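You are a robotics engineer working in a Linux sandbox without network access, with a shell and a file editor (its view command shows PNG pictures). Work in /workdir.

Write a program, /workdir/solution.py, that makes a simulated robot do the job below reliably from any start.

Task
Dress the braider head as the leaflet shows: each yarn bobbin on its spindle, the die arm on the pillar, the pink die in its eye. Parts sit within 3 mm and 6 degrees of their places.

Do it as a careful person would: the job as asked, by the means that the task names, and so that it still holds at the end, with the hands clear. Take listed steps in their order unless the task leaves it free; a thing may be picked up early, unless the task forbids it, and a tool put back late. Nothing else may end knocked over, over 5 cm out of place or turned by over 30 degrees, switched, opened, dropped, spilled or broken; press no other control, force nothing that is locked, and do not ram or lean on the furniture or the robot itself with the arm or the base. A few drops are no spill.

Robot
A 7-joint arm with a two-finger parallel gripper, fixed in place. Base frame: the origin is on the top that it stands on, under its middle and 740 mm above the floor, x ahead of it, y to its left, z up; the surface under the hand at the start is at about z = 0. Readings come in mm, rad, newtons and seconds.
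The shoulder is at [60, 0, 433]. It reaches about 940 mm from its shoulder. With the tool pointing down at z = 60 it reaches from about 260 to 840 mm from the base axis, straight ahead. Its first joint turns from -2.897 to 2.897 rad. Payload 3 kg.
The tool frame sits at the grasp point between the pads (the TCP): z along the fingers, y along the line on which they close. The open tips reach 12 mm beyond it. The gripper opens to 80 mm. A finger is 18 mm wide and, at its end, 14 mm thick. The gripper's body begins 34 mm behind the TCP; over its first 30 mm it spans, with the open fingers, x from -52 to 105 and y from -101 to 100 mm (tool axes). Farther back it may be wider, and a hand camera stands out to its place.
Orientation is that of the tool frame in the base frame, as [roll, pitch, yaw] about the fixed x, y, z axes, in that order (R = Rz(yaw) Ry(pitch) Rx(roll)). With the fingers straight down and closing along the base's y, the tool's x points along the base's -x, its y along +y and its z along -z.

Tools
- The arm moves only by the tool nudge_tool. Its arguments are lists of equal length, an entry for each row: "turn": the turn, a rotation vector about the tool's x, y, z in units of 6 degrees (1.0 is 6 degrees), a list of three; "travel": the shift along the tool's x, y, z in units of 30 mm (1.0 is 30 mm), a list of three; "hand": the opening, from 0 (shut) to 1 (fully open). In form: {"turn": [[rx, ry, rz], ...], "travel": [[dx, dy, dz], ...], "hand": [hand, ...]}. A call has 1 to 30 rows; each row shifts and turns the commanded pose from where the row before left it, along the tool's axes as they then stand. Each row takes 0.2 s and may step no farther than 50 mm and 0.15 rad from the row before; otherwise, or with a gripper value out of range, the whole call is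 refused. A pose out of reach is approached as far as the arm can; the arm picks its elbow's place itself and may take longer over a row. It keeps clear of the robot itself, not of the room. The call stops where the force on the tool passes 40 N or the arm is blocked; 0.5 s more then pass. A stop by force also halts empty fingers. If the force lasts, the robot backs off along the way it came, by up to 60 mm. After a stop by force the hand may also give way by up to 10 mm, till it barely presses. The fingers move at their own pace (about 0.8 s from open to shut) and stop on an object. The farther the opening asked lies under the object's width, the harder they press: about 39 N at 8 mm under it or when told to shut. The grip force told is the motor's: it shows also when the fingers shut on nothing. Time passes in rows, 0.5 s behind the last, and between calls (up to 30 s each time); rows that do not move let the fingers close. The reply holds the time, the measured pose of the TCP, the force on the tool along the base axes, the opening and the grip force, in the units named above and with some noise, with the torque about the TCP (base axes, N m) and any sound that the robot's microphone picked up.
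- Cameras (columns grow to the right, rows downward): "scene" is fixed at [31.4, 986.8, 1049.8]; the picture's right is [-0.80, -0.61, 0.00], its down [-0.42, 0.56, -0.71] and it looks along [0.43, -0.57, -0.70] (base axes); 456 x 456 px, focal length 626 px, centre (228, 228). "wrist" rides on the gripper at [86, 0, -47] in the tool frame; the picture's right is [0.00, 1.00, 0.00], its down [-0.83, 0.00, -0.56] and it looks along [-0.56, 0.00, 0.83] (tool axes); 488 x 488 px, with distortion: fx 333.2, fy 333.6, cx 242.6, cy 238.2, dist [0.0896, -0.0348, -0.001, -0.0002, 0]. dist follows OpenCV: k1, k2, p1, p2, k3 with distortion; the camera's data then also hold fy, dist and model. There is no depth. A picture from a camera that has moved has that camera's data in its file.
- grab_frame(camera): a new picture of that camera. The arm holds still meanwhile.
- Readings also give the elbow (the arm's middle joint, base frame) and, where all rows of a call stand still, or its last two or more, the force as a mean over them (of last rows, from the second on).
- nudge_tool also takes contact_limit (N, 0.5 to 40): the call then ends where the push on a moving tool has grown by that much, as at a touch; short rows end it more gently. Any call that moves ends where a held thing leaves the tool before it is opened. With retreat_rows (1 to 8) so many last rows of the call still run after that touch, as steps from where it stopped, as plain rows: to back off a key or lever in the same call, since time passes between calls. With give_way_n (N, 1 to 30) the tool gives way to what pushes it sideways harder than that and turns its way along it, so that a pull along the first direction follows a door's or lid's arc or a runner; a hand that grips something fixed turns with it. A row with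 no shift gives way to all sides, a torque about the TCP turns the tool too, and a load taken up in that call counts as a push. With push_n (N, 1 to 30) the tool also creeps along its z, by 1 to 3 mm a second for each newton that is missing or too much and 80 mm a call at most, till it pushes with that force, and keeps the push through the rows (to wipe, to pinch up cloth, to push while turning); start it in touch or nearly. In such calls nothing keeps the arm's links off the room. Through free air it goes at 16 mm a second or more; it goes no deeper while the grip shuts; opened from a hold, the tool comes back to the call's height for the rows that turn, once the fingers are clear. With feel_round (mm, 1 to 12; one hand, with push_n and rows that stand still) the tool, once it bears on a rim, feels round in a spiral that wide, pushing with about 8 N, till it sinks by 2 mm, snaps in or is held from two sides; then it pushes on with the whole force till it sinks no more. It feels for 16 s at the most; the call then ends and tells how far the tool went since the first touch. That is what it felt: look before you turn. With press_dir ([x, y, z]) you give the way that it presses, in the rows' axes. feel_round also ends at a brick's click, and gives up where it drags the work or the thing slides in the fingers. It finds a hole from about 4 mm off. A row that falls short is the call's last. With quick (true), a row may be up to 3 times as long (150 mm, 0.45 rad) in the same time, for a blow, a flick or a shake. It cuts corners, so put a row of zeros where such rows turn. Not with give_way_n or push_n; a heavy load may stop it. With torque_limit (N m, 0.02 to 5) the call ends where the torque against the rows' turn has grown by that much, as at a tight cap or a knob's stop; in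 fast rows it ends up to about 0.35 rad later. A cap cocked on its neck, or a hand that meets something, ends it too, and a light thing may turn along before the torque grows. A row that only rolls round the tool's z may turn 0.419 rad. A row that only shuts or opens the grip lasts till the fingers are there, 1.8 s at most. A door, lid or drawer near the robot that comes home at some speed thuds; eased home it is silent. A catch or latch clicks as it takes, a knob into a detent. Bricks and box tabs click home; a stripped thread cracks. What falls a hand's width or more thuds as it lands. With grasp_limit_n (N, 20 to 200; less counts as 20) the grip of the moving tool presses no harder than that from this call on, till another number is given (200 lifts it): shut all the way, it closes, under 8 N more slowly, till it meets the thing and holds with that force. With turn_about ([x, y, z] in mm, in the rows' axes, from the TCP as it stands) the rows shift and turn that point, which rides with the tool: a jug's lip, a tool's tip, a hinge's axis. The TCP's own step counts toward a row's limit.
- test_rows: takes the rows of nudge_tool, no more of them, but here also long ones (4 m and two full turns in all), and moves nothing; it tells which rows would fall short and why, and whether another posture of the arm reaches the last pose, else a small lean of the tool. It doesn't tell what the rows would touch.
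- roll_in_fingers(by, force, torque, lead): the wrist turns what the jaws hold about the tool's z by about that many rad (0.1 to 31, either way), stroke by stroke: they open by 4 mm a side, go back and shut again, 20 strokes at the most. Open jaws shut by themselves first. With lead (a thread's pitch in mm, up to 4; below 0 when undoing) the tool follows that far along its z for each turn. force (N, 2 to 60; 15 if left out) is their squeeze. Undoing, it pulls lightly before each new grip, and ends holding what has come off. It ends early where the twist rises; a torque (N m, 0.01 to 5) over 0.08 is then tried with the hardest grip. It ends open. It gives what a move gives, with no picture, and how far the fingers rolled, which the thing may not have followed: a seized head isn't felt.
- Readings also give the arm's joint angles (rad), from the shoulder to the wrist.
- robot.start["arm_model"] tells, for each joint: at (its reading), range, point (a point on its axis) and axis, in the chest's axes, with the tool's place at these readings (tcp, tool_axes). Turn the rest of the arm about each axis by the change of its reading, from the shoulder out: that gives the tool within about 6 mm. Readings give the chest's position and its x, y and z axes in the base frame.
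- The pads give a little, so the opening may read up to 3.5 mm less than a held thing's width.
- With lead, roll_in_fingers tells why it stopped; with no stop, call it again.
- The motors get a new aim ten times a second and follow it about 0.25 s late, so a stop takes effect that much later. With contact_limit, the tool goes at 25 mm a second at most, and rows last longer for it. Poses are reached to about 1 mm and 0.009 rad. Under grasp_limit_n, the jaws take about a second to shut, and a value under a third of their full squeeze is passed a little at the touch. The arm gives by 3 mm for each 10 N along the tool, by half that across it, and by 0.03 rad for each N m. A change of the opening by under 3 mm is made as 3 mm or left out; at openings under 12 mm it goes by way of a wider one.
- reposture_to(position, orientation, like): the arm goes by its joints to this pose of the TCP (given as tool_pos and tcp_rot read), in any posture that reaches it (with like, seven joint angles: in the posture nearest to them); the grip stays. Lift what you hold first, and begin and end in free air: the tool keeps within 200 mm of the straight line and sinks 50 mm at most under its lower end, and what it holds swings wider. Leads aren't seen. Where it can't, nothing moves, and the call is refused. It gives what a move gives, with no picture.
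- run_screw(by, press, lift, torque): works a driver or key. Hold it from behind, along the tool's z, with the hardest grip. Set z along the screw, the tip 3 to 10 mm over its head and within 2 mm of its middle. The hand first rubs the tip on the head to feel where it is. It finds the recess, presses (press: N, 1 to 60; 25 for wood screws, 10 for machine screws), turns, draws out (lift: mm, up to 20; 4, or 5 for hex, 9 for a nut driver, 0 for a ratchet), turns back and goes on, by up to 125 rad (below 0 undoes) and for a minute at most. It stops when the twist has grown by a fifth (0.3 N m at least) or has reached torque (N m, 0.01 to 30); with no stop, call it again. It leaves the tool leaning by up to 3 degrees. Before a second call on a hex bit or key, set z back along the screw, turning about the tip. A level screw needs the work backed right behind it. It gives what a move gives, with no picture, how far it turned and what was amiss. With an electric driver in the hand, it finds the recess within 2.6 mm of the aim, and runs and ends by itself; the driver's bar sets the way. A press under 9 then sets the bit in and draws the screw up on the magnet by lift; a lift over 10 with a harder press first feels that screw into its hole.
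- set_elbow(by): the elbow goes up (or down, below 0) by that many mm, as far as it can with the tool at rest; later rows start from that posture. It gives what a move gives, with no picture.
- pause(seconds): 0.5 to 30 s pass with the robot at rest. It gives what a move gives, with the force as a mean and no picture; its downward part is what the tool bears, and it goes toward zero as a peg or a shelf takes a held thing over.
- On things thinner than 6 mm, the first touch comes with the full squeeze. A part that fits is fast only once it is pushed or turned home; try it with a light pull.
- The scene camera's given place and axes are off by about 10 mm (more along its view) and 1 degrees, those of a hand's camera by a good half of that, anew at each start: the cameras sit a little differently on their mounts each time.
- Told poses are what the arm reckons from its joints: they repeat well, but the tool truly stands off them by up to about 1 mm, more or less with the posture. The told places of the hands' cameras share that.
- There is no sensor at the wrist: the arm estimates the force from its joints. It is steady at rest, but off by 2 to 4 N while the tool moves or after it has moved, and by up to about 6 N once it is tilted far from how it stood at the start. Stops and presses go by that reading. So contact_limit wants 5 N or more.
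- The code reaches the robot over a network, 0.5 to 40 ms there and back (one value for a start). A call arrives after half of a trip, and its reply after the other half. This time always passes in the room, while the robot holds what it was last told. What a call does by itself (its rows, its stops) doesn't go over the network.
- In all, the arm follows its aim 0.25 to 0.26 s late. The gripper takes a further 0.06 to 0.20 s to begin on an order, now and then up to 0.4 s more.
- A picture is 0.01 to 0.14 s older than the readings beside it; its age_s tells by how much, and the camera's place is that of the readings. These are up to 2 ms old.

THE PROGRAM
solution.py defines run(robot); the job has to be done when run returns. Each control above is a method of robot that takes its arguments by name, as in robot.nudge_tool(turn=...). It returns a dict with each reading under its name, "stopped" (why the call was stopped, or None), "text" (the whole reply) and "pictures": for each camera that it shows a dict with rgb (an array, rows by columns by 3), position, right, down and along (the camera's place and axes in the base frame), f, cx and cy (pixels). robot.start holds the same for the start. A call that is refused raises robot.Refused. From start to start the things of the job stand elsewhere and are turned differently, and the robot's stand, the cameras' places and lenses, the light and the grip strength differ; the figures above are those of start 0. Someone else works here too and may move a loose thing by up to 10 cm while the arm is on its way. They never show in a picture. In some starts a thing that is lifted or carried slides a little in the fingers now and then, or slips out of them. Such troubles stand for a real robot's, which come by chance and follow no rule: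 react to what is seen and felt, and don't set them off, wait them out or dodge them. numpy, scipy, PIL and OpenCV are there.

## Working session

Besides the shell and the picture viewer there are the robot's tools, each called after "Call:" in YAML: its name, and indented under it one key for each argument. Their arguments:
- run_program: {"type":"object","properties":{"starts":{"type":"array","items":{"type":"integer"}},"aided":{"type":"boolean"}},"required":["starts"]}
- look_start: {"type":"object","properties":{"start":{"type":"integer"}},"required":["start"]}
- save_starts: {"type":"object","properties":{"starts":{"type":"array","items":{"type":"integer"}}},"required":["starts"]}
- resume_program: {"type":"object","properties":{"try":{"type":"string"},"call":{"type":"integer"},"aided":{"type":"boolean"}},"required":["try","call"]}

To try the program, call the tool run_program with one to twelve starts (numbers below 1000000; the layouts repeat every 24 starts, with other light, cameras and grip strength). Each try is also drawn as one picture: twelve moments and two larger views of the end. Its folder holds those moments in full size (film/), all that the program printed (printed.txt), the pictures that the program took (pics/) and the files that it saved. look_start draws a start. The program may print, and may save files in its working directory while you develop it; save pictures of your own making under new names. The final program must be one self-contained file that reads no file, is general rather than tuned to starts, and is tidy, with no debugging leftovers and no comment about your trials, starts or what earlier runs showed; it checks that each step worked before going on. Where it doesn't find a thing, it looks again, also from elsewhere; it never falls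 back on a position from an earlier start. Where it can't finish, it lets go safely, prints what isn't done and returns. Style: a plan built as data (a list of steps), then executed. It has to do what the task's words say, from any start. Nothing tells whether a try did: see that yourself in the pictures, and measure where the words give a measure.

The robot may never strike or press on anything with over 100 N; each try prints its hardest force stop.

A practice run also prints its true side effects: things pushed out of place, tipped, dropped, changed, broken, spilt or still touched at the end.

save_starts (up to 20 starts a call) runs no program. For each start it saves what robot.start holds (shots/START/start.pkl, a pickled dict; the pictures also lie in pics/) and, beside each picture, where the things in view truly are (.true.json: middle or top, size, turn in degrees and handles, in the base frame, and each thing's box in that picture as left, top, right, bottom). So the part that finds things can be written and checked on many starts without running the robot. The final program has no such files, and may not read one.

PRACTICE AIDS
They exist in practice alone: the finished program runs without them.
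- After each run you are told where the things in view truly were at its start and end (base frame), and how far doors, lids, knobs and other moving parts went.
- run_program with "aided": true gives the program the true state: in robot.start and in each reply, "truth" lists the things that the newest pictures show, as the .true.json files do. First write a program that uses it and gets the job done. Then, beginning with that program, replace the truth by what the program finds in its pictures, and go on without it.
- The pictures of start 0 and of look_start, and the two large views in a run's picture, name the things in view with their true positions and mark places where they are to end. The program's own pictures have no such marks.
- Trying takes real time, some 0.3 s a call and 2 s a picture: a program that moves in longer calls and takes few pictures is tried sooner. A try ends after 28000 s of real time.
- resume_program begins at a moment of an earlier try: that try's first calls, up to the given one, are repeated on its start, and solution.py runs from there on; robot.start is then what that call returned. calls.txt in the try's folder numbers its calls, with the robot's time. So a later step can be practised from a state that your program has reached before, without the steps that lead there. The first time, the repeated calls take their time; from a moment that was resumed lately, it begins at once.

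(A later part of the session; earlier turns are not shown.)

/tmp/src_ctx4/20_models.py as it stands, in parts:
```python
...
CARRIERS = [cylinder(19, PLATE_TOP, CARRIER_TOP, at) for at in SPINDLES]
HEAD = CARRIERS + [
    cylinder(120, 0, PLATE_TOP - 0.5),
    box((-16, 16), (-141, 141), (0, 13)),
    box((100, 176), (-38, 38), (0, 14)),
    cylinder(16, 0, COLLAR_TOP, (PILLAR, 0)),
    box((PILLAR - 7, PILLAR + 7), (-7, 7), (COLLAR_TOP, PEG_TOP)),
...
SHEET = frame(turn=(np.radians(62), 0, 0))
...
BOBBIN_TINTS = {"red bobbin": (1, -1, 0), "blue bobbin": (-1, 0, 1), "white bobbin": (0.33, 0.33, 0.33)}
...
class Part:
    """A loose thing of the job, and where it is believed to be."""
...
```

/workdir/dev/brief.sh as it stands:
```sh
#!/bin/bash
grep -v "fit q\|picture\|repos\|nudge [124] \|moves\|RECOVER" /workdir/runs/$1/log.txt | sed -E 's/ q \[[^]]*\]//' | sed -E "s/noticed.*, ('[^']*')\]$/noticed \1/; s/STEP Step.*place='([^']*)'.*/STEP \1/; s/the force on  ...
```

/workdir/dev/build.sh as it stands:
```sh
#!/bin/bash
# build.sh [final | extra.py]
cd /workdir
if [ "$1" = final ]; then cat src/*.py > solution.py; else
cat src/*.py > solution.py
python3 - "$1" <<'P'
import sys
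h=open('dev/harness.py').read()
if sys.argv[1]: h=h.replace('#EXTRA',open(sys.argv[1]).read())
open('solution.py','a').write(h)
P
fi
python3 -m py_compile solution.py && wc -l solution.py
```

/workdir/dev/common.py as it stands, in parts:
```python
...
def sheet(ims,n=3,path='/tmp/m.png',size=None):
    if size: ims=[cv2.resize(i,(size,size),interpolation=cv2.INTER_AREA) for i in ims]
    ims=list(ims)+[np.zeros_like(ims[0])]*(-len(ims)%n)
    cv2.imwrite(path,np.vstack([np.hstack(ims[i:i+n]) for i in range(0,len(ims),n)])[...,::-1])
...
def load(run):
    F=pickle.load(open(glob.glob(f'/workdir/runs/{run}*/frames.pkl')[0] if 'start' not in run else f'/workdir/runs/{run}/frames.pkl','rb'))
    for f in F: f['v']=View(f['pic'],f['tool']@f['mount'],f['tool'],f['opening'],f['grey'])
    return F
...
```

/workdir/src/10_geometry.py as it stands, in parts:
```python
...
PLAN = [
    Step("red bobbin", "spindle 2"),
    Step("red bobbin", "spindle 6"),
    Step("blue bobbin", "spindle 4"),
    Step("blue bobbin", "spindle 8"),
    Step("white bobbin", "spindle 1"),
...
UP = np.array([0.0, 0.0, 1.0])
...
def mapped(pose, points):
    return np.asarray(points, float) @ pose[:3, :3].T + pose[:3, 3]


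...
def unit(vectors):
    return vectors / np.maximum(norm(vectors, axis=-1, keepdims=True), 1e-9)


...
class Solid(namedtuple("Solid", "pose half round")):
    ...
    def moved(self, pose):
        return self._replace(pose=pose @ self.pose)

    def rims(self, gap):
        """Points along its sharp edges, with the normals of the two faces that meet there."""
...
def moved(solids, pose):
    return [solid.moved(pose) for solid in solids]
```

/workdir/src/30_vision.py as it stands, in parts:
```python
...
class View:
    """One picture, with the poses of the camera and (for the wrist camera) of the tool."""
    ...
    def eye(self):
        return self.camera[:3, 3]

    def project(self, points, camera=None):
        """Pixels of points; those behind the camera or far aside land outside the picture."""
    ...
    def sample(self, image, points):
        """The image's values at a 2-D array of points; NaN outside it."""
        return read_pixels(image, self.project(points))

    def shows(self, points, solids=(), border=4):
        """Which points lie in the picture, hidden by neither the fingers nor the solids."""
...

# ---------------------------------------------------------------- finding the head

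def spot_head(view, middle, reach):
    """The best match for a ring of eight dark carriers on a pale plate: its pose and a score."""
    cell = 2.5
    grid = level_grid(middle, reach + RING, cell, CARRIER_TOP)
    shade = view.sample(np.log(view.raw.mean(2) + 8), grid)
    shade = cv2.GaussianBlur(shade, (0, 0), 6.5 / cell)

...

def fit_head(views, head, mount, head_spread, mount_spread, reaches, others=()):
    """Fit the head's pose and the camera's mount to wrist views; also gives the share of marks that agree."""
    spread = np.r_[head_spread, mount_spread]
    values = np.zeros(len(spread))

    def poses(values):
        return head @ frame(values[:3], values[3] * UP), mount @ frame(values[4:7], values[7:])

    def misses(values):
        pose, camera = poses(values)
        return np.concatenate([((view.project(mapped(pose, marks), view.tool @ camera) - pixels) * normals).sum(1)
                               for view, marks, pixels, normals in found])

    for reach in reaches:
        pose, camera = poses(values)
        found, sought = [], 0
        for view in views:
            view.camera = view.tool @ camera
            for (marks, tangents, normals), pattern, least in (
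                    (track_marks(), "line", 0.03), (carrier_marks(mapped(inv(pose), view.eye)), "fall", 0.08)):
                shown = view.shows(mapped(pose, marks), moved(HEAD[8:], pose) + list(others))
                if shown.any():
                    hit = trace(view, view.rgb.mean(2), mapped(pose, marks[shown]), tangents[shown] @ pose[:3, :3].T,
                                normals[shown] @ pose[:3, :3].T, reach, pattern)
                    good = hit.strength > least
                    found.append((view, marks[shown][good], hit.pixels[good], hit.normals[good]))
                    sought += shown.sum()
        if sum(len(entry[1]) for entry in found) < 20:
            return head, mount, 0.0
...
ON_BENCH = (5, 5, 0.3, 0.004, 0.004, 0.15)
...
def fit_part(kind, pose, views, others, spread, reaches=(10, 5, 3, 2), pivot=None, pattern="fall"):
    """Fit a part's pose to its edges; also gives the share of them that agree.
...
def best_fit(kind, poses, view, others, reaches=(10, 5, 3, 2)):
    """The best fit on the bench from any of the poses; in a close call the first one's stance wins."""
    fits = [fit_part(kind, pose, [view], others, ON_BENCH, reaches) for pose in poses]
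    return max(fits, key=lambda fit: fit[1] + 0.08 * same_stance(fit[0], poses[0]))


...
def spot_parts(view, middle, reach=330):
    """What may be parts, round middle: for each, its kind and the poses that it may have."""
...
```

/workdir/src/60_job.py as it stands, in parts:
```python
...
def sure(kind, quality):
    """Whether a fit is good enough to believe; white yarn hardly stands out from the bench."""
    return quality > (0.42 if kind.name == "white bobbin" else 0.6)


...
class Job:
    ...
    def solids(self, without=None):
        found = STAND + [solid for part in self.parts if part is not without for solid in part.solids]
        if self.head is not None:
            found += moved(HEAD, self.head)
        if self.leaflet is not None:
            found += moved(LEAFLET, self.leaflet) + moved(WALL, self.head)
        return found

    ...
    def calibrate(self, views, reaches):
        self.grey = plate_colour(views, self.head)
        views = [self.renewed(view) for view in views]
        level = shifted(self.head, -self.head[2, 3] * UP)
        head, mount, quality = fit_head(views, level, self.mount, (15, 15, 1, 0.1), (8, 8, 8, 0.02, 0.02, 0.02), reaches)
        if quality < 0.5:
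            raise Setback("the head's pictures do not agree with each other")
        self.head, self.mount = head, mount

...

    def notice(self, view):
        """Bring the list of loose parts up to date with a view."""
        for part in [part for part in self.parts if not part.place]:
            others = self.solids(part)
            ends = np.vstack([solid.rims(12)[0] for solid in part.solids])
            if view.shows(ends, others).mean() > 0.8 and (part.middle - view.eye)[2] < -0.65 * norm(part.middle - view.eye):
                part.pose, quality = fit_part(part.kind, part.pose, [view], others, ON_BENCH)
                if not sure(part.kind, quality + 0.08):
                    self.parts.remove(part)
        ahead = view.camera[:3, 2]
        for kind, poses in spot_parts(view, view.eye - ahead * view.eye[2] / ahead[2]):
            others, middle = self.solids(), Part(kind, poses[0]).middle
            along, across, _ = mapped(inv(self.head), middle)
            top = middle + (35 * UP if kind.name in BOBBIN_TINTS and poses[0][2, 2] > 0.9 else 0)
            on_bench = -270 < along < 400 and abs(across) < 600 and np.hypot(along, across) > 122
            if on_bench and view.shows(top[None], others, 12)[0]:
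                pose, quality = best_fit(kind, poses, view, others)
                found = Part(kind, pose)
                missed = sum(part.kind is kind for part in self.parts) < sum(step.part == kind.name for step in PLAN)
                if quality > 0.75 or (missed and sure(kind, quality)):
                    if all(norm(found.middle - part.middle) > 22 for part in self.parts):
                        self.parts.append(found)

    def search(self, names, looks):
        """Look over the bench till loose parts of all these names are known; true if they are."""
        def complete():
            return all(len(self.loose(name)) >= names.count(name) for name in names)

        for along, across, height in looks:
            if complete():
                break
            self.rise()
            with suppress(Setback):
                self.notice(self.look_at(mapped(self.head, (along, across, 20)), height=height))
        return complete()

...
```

```bash
cd /workdir; python3 - <<'P'
def sub(p,a,b):
    s=open(p).read(); assert s.count(a)==1,(p,a,s.count(a)); open(p,'w').write(s.replace(a,b))
J='src/60_job.py'
sub(J,'''        head, mount, quality = fit_head(views, level, self.mount, (15, 15, 1, 0.1), (8, 8, 8, 0.02, 0.02, 0.02), reaches)
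''','''        head, mount, quality = fit_head(views, level, self.mount, reaches)
''')
V='src/30_vision.py'
sub(V,'''def fit_head(views, head, mount, head_spread, mount_spread, reaches, others=()):
    """Fit the head's pose and the camera's mount to wrist views; also gives the share of marks that agree."""
    spread = np.r_[head_spread, mount_spread]
''','''def fit_head(views, head, mount, reaches):
    """Fit the head's pose and the camera's mount to wrist views; also gives the share of marks that agree."""
    spread = np.r_[HEAD_SPREAD, MOUNT_SPREAD]
''')
sub(V,"moved(HEAD[8:], pose) + list(others))","moved(HEAD[len(CARRIERS):], pose))")
sub(V,'''finding the head

''','''finding the head

# How far the head (shifts, yaw) and the wrist camera (shifts, turns) may be from where they are expected.
HEAD_SPREAD = (15, 15, 1, 0.1)
MOUNT_SPREAD = (8, 8, 8, 0.02, 0.02, 0.02)


''')
s=open(J).read(); a=s.index('    def notice(self, view):'); b=s.index('    def search(')
s=s[:a]+'''    def notice(self, view):
        """Bring the list of loose parts up to date with a view."""
        for part in [part for part in self.parts if not part.place]:
            others = self.solids(part)
            outline = np.vstack([solid.rims(12)[0] for solid in part.solids])
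            if view.shows(outline, others).mean() > 0.8 and unit(view.eye - part.middle)[2] > 0.65:
                part.pose, quality = fit_part(part.kind, part.pose, [view], others, ON_BENCH)
                if not sure(part.kind, quality + 0.08):
                    self.parts.remove(part)
        ahead = view.camera[:3, 2]
        for kind, poses in spot_parts(view, view.eye - ahead * view.eye[2] / ahead[2]):
            self.consider(kind, poses, view)

    def consider(self, kind, poses, view):
        """Note a new part at one of the poses if the view bears it out; it must do so well unless one is missing."""
        others, middle = self.solids(), Part(kind, poses[0]).middle
        along, across, _ = mapped(inv(self.head), middle)
        top = middle + (35 * UP if kind.name in BOBBIN_TINTS and poses[0][2, 2] > 0.9 else 0)
        on_bench = -270 < along < 400 and abs(across) < 600 and np.hypot(along, across) > 122
        if on_bench and view.shows(top[None], others, 12)[0]:
            pose, quality = best_fit(kind, poses, view, others)
            found = Part(kind, pose)
            new = all(norm(found.middle - part.middle) > 22 for part in self.parts)
            missing = sum(part.kind is kind for part in self.parts) < sum(step.part == kind.name for step in PLAN)
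            if new and (quality > 0.75 or (missing and sure(kind, quality))):
                self.parts.append(found)

'''+s[b:]
open(J,'w').write(s)
P
dev/build.sh
```

```text
1666 solution.py
```

Call:
run_program:
  starts: [72,73,74,75,76,77,78,79,80,81,82,83]

```text
start 72: the program ran to its end; ended at 598 s after 363 calls; force stops 0; side effects: none; picture: runs/026_start72/film.png
truly, at the start (base frame, mm): yarn bobbin middle [905.0, 156.0, 35.0], turned -1.0 degrees; yarn bobbin middle [638.0, 104.0, 35.0], turned 150.0 degrees; yarn bobbin middle [605.0, 218.0, 35.0], turned 27.0 degrees; yarn bobbin middle [725.0, 329.0, 35.0], turned -136.0 degrees; yarn bobbin middle [492.0, 325.0, 35.0], turned -171.0 degrees; yarn bobbin middle [778.0, 147.0, 35.0], turned -34.0 degrees; yarn bobbin middle [592.0, 291.0, 35.0], turned -97.0 degrees; yarn bobbin middle [277.0, 328.0, 35.0], turned -95.0 degrees; die arm middle [309.0, -48.0, 12.0], turned -8.0 degrees; braiding die middle [201.0, 175.0, 14.0], turned 7.0 degrees; braider leaflet middle [740.0, -83.0, 133.0], turned 170.0 degrees
truly, at the end (base frame, mm): yarn bobbin middle [491.0, 196.0, 81.0], turned 98.0 degrees; yarn bobbin middle [376.0, 81.0, 81.0], turned 168.0 degrees; yarn bobbin middle [444.0, 81.0, 81.0], turned 12.0 degrees; yarn bobbin middle [444.0, 244.0, 81.0], turned -127.0 degrees; yarn bobbin middle [329.0, 128.0, 81.0], turned 170.0 degrees; yarn bobbin middle [492.0, 128.0, 81.0], turned -27.0 degrees; yarn bobbin middle [376.0, 244.0, 81.0], turned -13.0 degrees; yarn bobbin middle [329.0, 196.0, 81.0], turned -102.0 degrees; die arm middle [410.0, 88.0, 146.0], turned 180.0 degrees; braiding die middle [410.0, 162.0, 144.0], turned -16.0 degrees

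start 73: the program ran to its end; ended at 523 s after 331 calls; force stops 0; side effects: none; picture: runs/026_start73/film.png
truly, at the start (base frame, mm): yarn bobbin middle [285.0, -726.0, 35.0], turned -52.0 degrees; yarn bobbin middle [293.0, -632.0, 35.0], turned 44.0 degrees; yarn bobbin middle [378.0, -311.0, 35.0], turned 82.0 degrees; yarn bobbin middle [403.0, -580.0, 35.0], turned -47.0 degrees; yarn bobbin middle [380.0, -210.0, 35.0], turned 53.0 degrees; yarn bobbin middle [377.0, -784.0, 35.0], turned 140.0 degrees; yarn bobbin middle [201.0, -770.0, 35.0], turned -129.0 degrees; yarn bobbin middle [376.0, -437.0, 35.0], turned -26.0 degrees; die arm middle [240.0, -168.0, 12.0], turned -114.0 degrees; braiding die middle [89.0, -272.0, 14.0], turned 143.0 degrees; braider leaflet middle [-25.0, -664.0, 133.0], turned 101.0 degrees
truly, at the end (base frame, mm): yarn bobbin middle [246.0, -542.0, 81.0], turned -47.0 degrees; yarn bobbin middle [131.0, -426.0, 81.0], turned 33.0 degrees; yarn bobbin middle [293.0, -427.0, 81.0], turned 69.0 degrees; yarn bobbin middle [294.0, -494.0, 81.0], turned -40.0 degrees; yarn bobbin middle [178.0, -379.0, 81.0], turned 10.0 degrees; yarn bobbin middle [179.0, -542.0, 81.0], turned -7.0 degrees; yarn bobbin middle [131.0, -494.0, 81.0], turned -164.0 degrees; yarn bobbin middle [246.0, -379.0, 81.0], turned 67.0 degrees; die arm middle [138.0, -460.0, 146.0], turned 90.0 degrees; braiding die middle [212.0, -460.0, 144.0], turned 161.0 degrees; braider leaflet middle [-25.0, -664.0, 133.0], turned 101.0 degrees

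start 74: the program ran to its end; ended at 576 s after 374 calls; force stops 0; side effects: none; picture: runs/026_start74/film.png
truly, at the start (base frame, mm): yarn bobbin middle [394.0, -788.0, 35.0], turned -122.0 degrees; yarn bobbin middle [237.0, -599.0, 35.0], turned -10.0 degrees; yarn bobbin middle [426.0, -406.0, 35.0], turned -77.0 degrees; yarn bobbin middle [314.0, -627.0, 35.0], turned -128.0 degrees; yarn bobbin middle [320.0, -18.0, 35.0], turned -61.0 degrees; yarn bobbin middle [189.0, -703.0, 35.0], turned 95.0 degrees; yarn bobbin middle [425.0, -673.0, 35.0], turned -10.0 degrees; yarn bobbin middle [379.0, -232.0, 35.0], turned 24.0 degrees; die arm middle [234.0, -132.0, 12.0], turned -110.0 degrees; braiding die middle [308.0, -254.0, 14.0], turned -51.0 degrees
truly, at the end (base frame, mm): yarn bobbin middle [296.0, -491.0, 81.0], turned 58.0 degrees; yarn bobbin middle [228.0, -492.0, 81.0], turned -79.0 degrees; yarn bobbin middle [344.0, -376.0, 81.0], turned -77.0 degrees; yarn bobbin middle [344.0, -444.0, 81.0], turned -110.0 degrees; yarn bobbin middle [228.0, -329.0, 81.0], turned -102.0 degrees; yarn bobbin middle [180.0, -376.0, 81.0], turned 95.0 degrees; yarn bobbin middle [181.0, -444.0, 81.0], turned 61.0 degrees; yarn bobbin middle [295.0, -328.0, 81.0], turned 13.0 degrees; die arm middle [188.0, -410.0, 146.0], turned 90.0 degrees; braiding die middle [262.0, -410.0, 144.0], turned -96.0 degrees
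Setback at the spindle 7: stopped in row 6: the held thing left the tool; the commanded pose is now the measured one

start 75: the program ran to its end; ended at 552 s after 333 calls; force stops 0; side effects: none; picture: runs/026_start75/film.png
truly, at the start (base frame, mm): yarn bobbin middle [366.0, -215.0, 35.0], turned 93.0 degrees; yarn bobbin middle [568.0, -639.0, 35.0], turned -134.0 degrees; yarn bobbin middle [126.0, -353.0, 35.0], turned 52.0 degrees; yarn bobbin middle [641.0, -542.0, 35.0], turned -16.0 degrees; yarn bobbin middle [329.0, -139.0, 35.0], turned -44.0 degrees; yarn bobbin middle [486.0, -491.0, 35.0], turned 161.0 degrees; yarn bobbin middle [484.0, -699.0, 35.0], turned 49.0 degrees; yarn bobbin middle [235.0, -142.0, 35.0], turned -138.0 degrees; die arm middle [66.0, -284.0, 12.0], turned -20.0 degrees; braiding die middle [265.0, -52.0, 14.0], turned -157.0 degrees
truly, at the end (base frame, mm): yarn bobbin middle [415.0, -421.0, 81.0], turned 108.0 degrees; yarn bobbin middle [252.0, -421.0, 81.0], turned -150.0 degrees; yarn bobbin middle [368.0, -306.0, 81.0], turned 129.0 degrees; yarn bobbin middle [415.0, -354.0, 81.0], turned -43.0 degrees; yarn bobbin middle [252.0, -354.0, 81.0], turned -119.0 degrees; yarn bobbin middle [367.0, -469.0, 81.0], turned 57.0 degrees; yarn bobbin middle [301.0, -469.0, 81.0], turned -102.0 degrees; yarn bobbin middle [300.0, -306.0, 81.0], turned -149.0 degrees; die arm middle [282.0, -440.0, 146.0], turned 135.0 degrees; braiding die middle [333.0, -388.0, 144.0], turned -155.0 degrees; braider leaflet middle [326.0, -799.0, 133.0], turned 138.0 degrees

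start 76: the program ran to its end; ended at 601 s after 380 calls; force stops 0; side effects: none; picture: runs/026_start76/film.png
truly, at the start (base frame, mm): yarn bobbin middle [710.0, 113.0, 35.0], turned 43.0 degrees; yarn bobbin middle [624.0, 308.0, 35.0], turned 157.0 degrees; yarn bobbin middle [231.0, 277.0, 35.0], turned 60.0 degrees; yarn bobbin middle [805.0, 114.0, 35.0], turned 54.0 degrees; yarn bobbin middle [291.0, 124.0, 35.0], turned -149.0 degrees; yarn bobbin middle [675.0, 238.0, 35.0], turned -124.0 degrees; yarn bobbin middle [804.0, 190.0, 35.0], turned 112.0 degrees; yarn bobbin middle [447.0, 322.0, 35.0], turned -22.0 degrees; die arm middle [340.0, 10.0, 12.0], turned -79.0 degrees; braiding die middle [359.0, 152.0, 14.0], turned -161.0 degrees; braider leaflet middle [709.0, -111.0, 133.0], turned -164.0 degrees
truly, at the end (base frame, mm): yarn bobbin middle [591.0, 196.0, 81.0], turned 64.0 degrees; yarn bobbin middle [543.0, 244.0, 81.0], turned 99.0 degrees; yarn bobbin middle [476.0, 244.0, 81.0], turned 28.0 degrees; yarn bobbin middle [591.0, 129.0, 81.0], turned 60.0 degrees; yarn bobbin middle [428.0, 128.0, 81.0], turned -119.0 degrees; yarn bobbin middle [476.0, 82.0, 81.0], turned -137.0 degrees; yarn bobbin middle [544.0, 82.0, 81.0], turned 109.0 degrees; yarn bobbin middle [428.0, 196.0, 81.0], turned -32.0 degrees; die arm middle [510.0, 89.0, 146.0], turned -180.0 degrees; braiding die middle [510.0, 163.0, 144.0], turned -161.0 degrees; braider leaflet middle [709.0, -111.0, 133.0], turned -164.0 degrees
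Setback at the spindle 2: the red bobbin is no longer where it was

start 77: the program ran to its end; ended at 528 s after 325 calls; force stops 0; side effects: none; picture: runs/026_start77/film.png
truly, at the start (base frame, mm): yarn bobbin middle [623.0, -377.0, 35.0], turned 132.0 degrees; yarn bobbin middle [619.0, -507.0, 35.0], turned 37.0 degrees; yarn bobbin middle [343.0, -118.0, 35.0], turned 45.0 degrees; yarn bobbin middle [661.0, -450.0, 35.0], turned 17.0 degrees; yarn bobbin middle [266.0, 37.0, 35.0], turned -143.0 degrees; yarn bobbin middle [532.0, -464.0, 35.0], turned -97.0 degrees; yarn bobbin middle [731.0, -437.0, 35.0], turned 43.0 degrees; yarn bobbin middle [386.0, -20.0, 35.0], turned -38.0 degrees; die arm middle [552.0, -143.0, 12.0], turned 35.0 degrees; braiding die middle [275.0, -167.0, 14.0], turned -138.0 degrees
truly, at the end (base frame, mm): yarn bobbin middle [522.0, -315.0, 81.0], turned 92.0 degrees; yarn bobbin middle [474.0, -363.0, 81.0], turned 45.0 degrees; yarn bobbin middle [474.0, -200.0, 81.0], turned 30.0 degrees; yarn bobbin middle [522.0, -248.0, 81.0], turned 41.0 degrees; yarn bobbin middle [358.0, -248.0, 81.0], turned 81.0 degrees; yarn bobbin middle [359.0, -315.0, 81.0], turned -78.0 degrees; yarn bobbin middle [407.0, -363.0, 81.0], turned 142.0 degrees; yarn bobbin middle [406.0, -200.0, 81.0], turned -62.0 degrees; die arm middle [388.0, -333.0, 146.0], turned 135.0 degrees; braiding die middle [439.0, -282.0, 144.0], turned -136.0 degrees

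start 78: the program ran to its end; ended at 665 s after 435 calls; force stops 0; side effects: none; picture: runs/026_start78/film.png
truly, at the start (base frame, mm): yarn bobbin middle [599.0, 336.0, 35.0], turned 117.0 degrees; yarn bobbin middle [806.0, 259.0, 35.0], turned 13.0 degrees; yarn bobbin middle [358.0, 76.0, 35.0], turned 1.0 degrees; yarn bobbin middle [836.0, 339.0, 35.0], turned -171.0 degrees; yarn bobbin middle [295.0, 170.0, 35.0], turned 101.0 degrees; yarn bobbin middle [652.0, 155.0, 35.0], turned 135.0 degrees; yarn bobbin middle [707.0, 354.0, 35.0], turned -22.0 degrees; yarn bobbin middle [308.0, 256.0, 35.0], turned -7.0 degrees; die arm middle [390.0, 377.0, 12.0], turned -65.0 degrees; braiding die middle [256.0, 308.0, 14.0], turned -7.0 degrees; braider leaflet middle [623.0, -108.0, 133.0], turned -174.0 degrees
truly, at the end (base frame, mm): yarn bobbin middle [541.0, 247.0, 81.0], turned 112.0 degrees; yarn bobbin middle [541.0, 178.0, 81.0], turned -47.0 degrees; yarn bobbin middle [493.0, 131.0, 81.0], turned -46.0 degrees; yarn bobbin middle [494.0, 294.0, 81.0], turned 132.0 degrees; yarn bobbin middle [379.0, 178.0, 81.0], turned 149.0 degrees; yarn bobbin middle [426.0, 131.0, 81.0], turned 153.0 degrees; yarn bobbin middle [427.0, 294.0, 81.0], turned -21.0 degrees; yarn bobbin middle [379.0, 245.0, 81.0], turned -81.0 degrees; die arm middle [460.0, 139.0, 146.0], turned -180.0 degrees; braiding die middle [460.0, 212.0, 144.0], turned -37.0 degrees; braider leaflet middle [623.0, -108.0, 133.0], turned -174.0 degrees
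Setback at the spindle 4: stopped in row 7: the held thing left the tool; the commanded pose is now the measured one
Setback at the spindle 4: stopped in row 11: the held thing left the tool; the commanded pose is now the measured one
Setback at the spindle 7: stopped in row 1: the held thing left the tool; the commanded pose is now the measured one

start 79: the program ran to its end; ended at 554 s after 334 calls; force stops 0; side effects: none; picture: runs/026_start79/film.png
truly, at the start (base frame, mm): yarn bobbin middle [416.0, 428.0, 35.0], turned 130.0 degrees; yarn bobbin middle [846.0, 338.0, 35.0], turned 32.0 degrees; yarn bobbin middle [319.0, 448.0, 35.0], turned 37.0 degrees; yarn bobbin middle [598.0, 200.0, 35.0], turned 92.0 degrees; yarn bobbin middle [34.0, 319.0, 35.0], turned 61.0 degrees; yarn bobbin middle [514.0, 415.0, 35.0], turned -159.0 degrees; yarn bobbin middle [591.0, 434.0, 35.0], turned -66.0 degrees; yarn bobbin middle [219.0, 459.0, 35.0], turned -67.0 degrees; die arm middle [190.0, 336.0, 12.0], turned 62.0 degrees; braiding die middle [243.0, 222.0, 14.0], turned -178.0 degrees; braider leaflet middle [711.0, 3.0, 133.0], turned -175.0 degrees
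truly, at the end (base frame, mm): yarn bobbin middle [491.0, 297.0, 81.0], turned 111.0 degrees; yarn bobbin middle [492.0, 229.0, 81.0], turned -116.0 degrees; yarn bobbin middle [376.0, 344.0, 81.0], turned 40.0 degrees; yarn bobbin middle [376.0, 181.0, 81.0], turned 32.0 degrees; yarn bobbin middle [328.0, 228.0, 81.0], turned 16.0 degrees; yarn bobbin middle [444.0, 343.0, 81.0], turned 126.0 degrees; yarn bobbin middle [443.0, 181.0, 81.0], turned -81.0 degrees; yarn bobbin middle [328.0, 295.0, 81.0], turned -100.0 degrees; die arm middle [410.0, 189.0, 146.0], turned -180.0 degrees; braiding die middle [410.0, 262.0, 144.0], turned 167.0 degrees

start 80: the program ran to its end; ended at 649 s after 398 calls; force stops 0; side effects: none; picture: runs/026_start80/film.png
truly, at the start (base frame, mm): yarn bobbin middle [809.0, -394.0, 35.0], turned -159.0 degrees; yarn bobbin middle [630.0, -173.0, 35.0], turned 117.0 degrees; yarn bobbin middle [348.0, -31.0, 35.0], turned 101.0 degrees; yarn bobbin middle [743.0, -514.0, 35.0], turned 73.0 degrees; yarn bobbin middle [311.0, 153.0, 35.0], turned 128.0 degrees; yarn bobbin middle [438.0, -357.0, 35.0], turned -106.0 degrees; yarn bobbin middle [746.0, -317.0, 35.0], turned 133.0 degrees; yarn bobbin middle [274.0, 52.0, 35.0], turned 75.0 degrees; die arm middle [151.0, -200.0, 12.0], turned -30.0 degrees; braiding die middle [255.0, 107.0, 14.0], turned 138.0 degrees
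truly, at the end (base frame, mm): yarn bobbin middle [486.0, -209.0, 81.0], turned 20.0 degrees; yarn bobbin middle [486.0, -141.0, 81.0], turned 126.0 degrees; yarn bobbin middle [438.0, -94.0, 81.0], turned 105.0 degrees; yarn bobbin middle [439.0, -257.0, 81.0], turned -76.0 degrees; yarn bobbin middle [322.0, -142.0, 81.0], turned 68.0 degrees; yarn bobbin middle [324.0, -209.0, 81.0], turned -70.0 degrees; yarn bobbin middle [371.0, -257.0, 81.0], turned -156.0 degrees; yarn bobbin middle [370.0, -94.0, 81.0], turned 135.0 degrees; die arm middle [353.0, -228.0, 146.0], turned 135.0 degrees; braiding die middle [404.0, -176.0, 144.0], turned 80.0 degrees
Setback at the spindle 3: the white bobbin is no longer where it was

start 81: the program ran to its end; ended at 651 s after 384 calls; force stops 0; side effects: none; picture: runs/026_start81/film.png
truly, at the start (base frame, mm): yarn bobbin middle [496.0, 135.0, 35.0], turned 144.0 degrees; yarn bobbin middle [595.0, 103.0, 35.0], turned 62.0 degrees; yarn bobbin middle [325.0, -3.0, 35.0], turned -80.0 degrees; yarn bobbin middle [914.0, 116.0, 35.0], turned -175.0 degrees; yarn bobbin middle [251.0, 119.0, 35.0], turned 152.0 degrees; yarn bobbin middle [807.0, -48.0, 35.0], turned -165.0 degrees; yarn bobbin middle [705.0, 34.0, 35.0], turned -130.0 degrees; yarn bobbin middle [314.0, -99.0, 35.0], turned -67.0 degrees; die arm middle [229.0, -153.0, 12.0], turned 12.0 degrees; braiding die middle [360.0, 123.0, 14.0], turned -16.0 degrees; braider leaflet middle [663.0, -352.0, 133.0], turned 177.0 degrees
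truly, at the end (base frame, mm): yarn bobbin middle [591.0, -4.0, 81.0], turned 128.0 degrees; yarn bobbin middle [544.0, 43.0, 81.0], turned 107.0 degrees; yarn bobbin middle [476.0, 44.0, 81.0], turned -49.0 degrees; yarn bobbin middle [591.0, -72.0, 81.0], turned -79.0 degrees; yarn bobbin middle [429.0, -71.0, 81.0], turned 49.0 degrees; yarn bobbin middle [476.0, -118.0, 81.0], turned -179.0 degrees; yarn bobbin middle [544.0, -119.0, 81.0], turned -146.0 degrees; yarn bobbin middle [429.0, -4.0, 81.0], turned -37.0 degrees; die arm middle [510.0, -111.0, 146.0], turned -180.0 degrees; braiding die middle [510.0, -38.0, 144.0], turned -46.0 degrees; braider leaflet middle [663.0, -352.0, 133.0], turned 177.0 degrees

start 82: the program ran to its end; ended at 709 s after 466 calls; force stops 0; side effects: none; picture: runs/026_start82/film.png
truly, at the start (base frame, mm): yarn bobbin middle [705.0, -349.0, 35.0], turned 124.0 degrees; yarn bobbin middle [611.0, -220.0, 35.0], turned -169.0 degrees; yarn bobbin middle [167.0, -272.0, 35.0], turned 47.0 degrees; yarn bobbin middle [679.0, -250.0, 35.0], turned -104.0 degrees; yarn bobbin middle [482.0, -30.0, 35.0], turned 3.0 degrees; yarn bobbin middle [430.0, -393.0, 35.0], turned -25.0 degrees; yarn bobbin middle [786.0, -348.0, 35.0], turned 42.0 degrees; yarn bobbin middle [345.0, 102.0, 35.0], turned 109.0 degrees; die arm middle [244.0, 46.0, 12.0], turned -106.0 degrees; braiding die middle [243.0, 196.0, 14.0], turned 128.0 degrees
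truly, at the end (base frame, mm): yarn bobbin middle [520.0, -245.0, 81.0], turned 129.0 degrees; yarn bobbin middle [521.0, -178.0, 81.0], turned 134.0 degrees; yarn bobbin middle [406.0, -292.0, 81.0], turned 107.0 degrees; yarn bobbin middle [474.0, -292.0, 81.0], turned -88.0 degrees; yarn bobbin middle [359.0, -177.0, 81.0], turned -48.0 degrees; yarn bobbin middle [359.0, -244.0, 81.0], turned 160.0 degrees; yarn bobbin middle [474.0, -129.0, 81.0], turned 135.0 degrees; yarn bobbin middle [406.0, -130.0, 81.0], turned 72.0 degrees; die arm middle [388.0, -263.0, 146.0], turned 135.0 degrees; braiding die middle [439.0, -211.0, 144.0], turned 56.0 degrees; braider leaflet middle [304.0, -536.0, 133.0], turned 135.0 degrees
Setback at the spindle 2: stopped in row 4: the held thing left the tool; the commanded pose is now the measured one
Setback at the spindle 3: stopped in row 17: the held thing left the tool; the commanded pose is now the measured one
Setback at the spindle 7: stopped in row 15: the held thing left the tool; the commanded pose is now the measured one
Setback at the pillar: stopped in row 5: the held thing left the tool; the commanded pose is now the measured one

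start 83: the program ran to its end; ended at 563 s after 358 calls; force stops 0; side effects: none; picture: runs/026_start83/film.png
truly, at the start (base frame, mm): yarn bobbin middle [850.0, 314.0, 35.0], turned -16.0 degrees; yarn bobbin middle [750.0, 290.0, 35.0], turned 92.0 degrees; yarn bobbin middle [249.0, 312.0, 35.0], turned -67.0 degrees; yarn bobbin middle [620.0, 302.0, 35.0], turned 11.0 degrees; yarn bobbin middle [446.0, 325.0, 35.0], turned -160.0 degrees; yarn bobbin middle [680.0, 229.0, 35.0], turned 73.0 degrees; yarn bobbin middle [683.0, 129.0, 35.0], turned 41.0 degrees; yarn bobbin middle [296.0, 220.0, 35.0], turned 115.0 degrees; die arm middle [288.0, -2.0, 12.0], turned -81.0 degrees; braiding die middle [326.0, 295.0, 14.0], turned 145.0 degrees
truly, at the end (base frame, mm): yarn bobbin middle [592.0, 197.0, 81.0], turned 149.0 degrees; yarn bobbin middle [592.0, 129.0, 81.0], turned 73.0 degrees; yarn bobbin middle [477.0, 243.0, 81.0], turned -95.0 degrees; yarn bobbin middle [544.0, 244.0, 81.0], turned -64.0 degrees; yarn bobbin middle [428.0, 128.0, 81.0], turned 172.0 degrees; yarn bobbin middle [477.0, 82.0, 81.0], turned 58.0 degrees; yarn bobbin middle [544.0, 82.0, 81.0], turned 134.0 degrees; yarn bobbin middle [429.0, 196.0, 81.0], turned 103.0 degrees; die arm middle [510.0, 89.0, 146.0], turned -180.0 degrees; braiding die middle [510.0, 162.0, 144.0], turned 114.0 degrees
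Setback at the spindle 8: the blue bobbin is no longer where it was
```

```bash
cd /workdir; cat > /tmp/lf.py <<'P'
exec(open('dev/common.py').read())
ims=[]
for s in range(72,84):
    F=pickle.load(open(f'runs/026_start{s}/frames.pkl','rb')); L=F[-1]['leaflet']; mount=F[-1]['mount']
    u,w=np.meshgrid(np.arange(-210,210,1.0),np.arange(265,0,-1.0)); P=mapped(L@SHEET,np.stack([u,w,0*u],-1))
    best=None
    for f in F[:14]:
        v=View(f['pic'],f['tool']@mount,f['tool'],f['opening'],f['grey']); im=v.sample(v.raw,P)
        px=v.project(P[::20,::20]); area=np.isfinite(im[...,0]).mean()**3*np.ptp(px[...,0].clip(0,488))*np.ptp(px[...,1].clip(0,488))
        if best is None or area>best[0]: best=(area,im)
    ims.append(np.nan_to_num(best[1]).astype(np.uint8)); del F
sheet(ims,3)
P
python3 /tmp/lf.py
```

```text
(no output)
```

View /tmp/m.png

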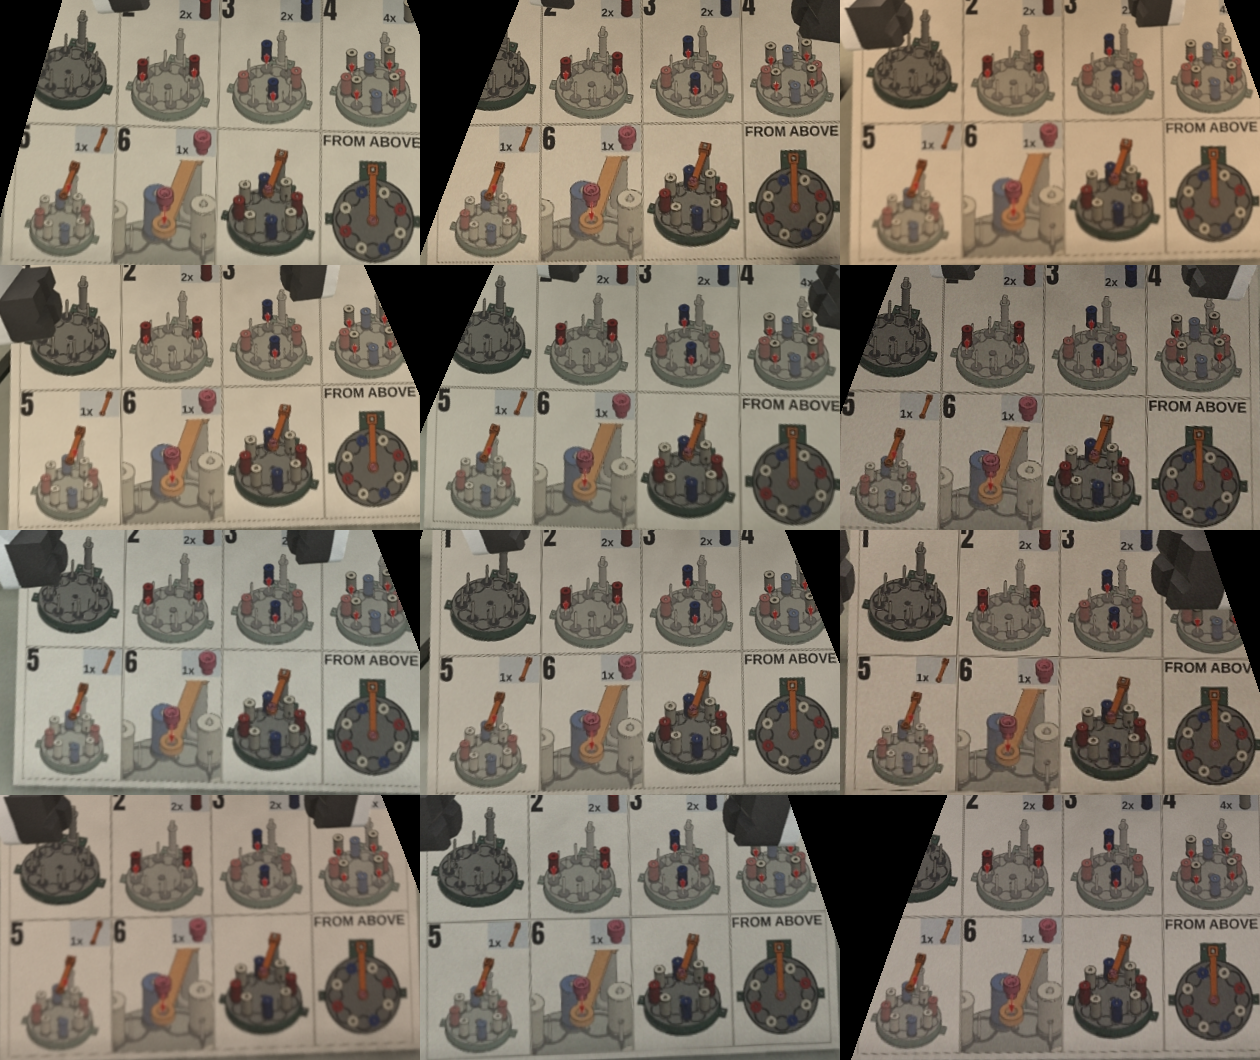

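```bash
cd /workdir; sed -i 's/(reach > 330) \& (reach < 740)/(reach > 300) \& (reach < 790)/' src/50_planning.py; grep -n "reach > 300" src/50_planning.py; for s in 78 82; do grep -E "nudge.*left the tool" -A14 runs/026_start$s/log.txt | grep -E "nudge.*left the|noticed" | sed -E "s/ F .*//; s/noticed.*, ('[^']*')\]$/noticed \1/" | cut -c1-100; done; grep -c "push_n\|contact_limit': 18" runs/026*/log.txt | tr '\n' ' ' | sed 's/runs\/026_start//g; s/\/log.txt//g'; grep -h "blocked\|out of reach\|REFUSED" runs/026*/log.txt | cut -c1-220 | head; grep -h "^cpu" runs/026*/log.txt | tr '\n' ' '; dev/build.sh
```

```text
144:        free = (room.max(1) > 30) & (reach > 300) & (reach < 790)
    122 nudge 16  t=196 [690.7 355.1 138.7]
    161 nudge 30  t=250 [612.  353.9 137.6]
  noticed 'blue [640, 352, 35]'
    322 nudge 20  t=510 [664.8 195.4 111. ]
  noticed 'white[659, 196, 35]'
    74 nudge 25  t=116 [482.1 -29.8 112.6]
  noticed 'red b[483, -31, 35]'
    236 nudge 30  t=376 [469.1 -43.5 137.9]
  noticed 'white[445, -13, 35]'
    319 nudge 24  t=503 [ 516.2 -344.3  112.3]
  noticed 'white[538, -339, 35]'
    383 nudge 28  t=588 [315.9  25.1  88.5]
  noticed 'die a[246, 46, 8]'
72:0 73:0 74:0 75:0 76:1 77:0 78:0 79:0 80:0 81:0 82:0 83:0 cpu 49.312281843 calls 363 cpu 30.083820654 calls 331 cpu 34.80152929 calls 374 cpu 29.182411474 calls 333 cpu 42.474470931 calls 380 cpu 32.481374294000005 calls 325 cpu 43.798708907000005 calls 435 cpu 33.028252087 calls 334 cpu 51.404050581 calls 398 cpu 71.979383172 calls 384 cpu 43.471332114 calls 466 cpu 33.873098251 calls 358 1666 solution.py
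```

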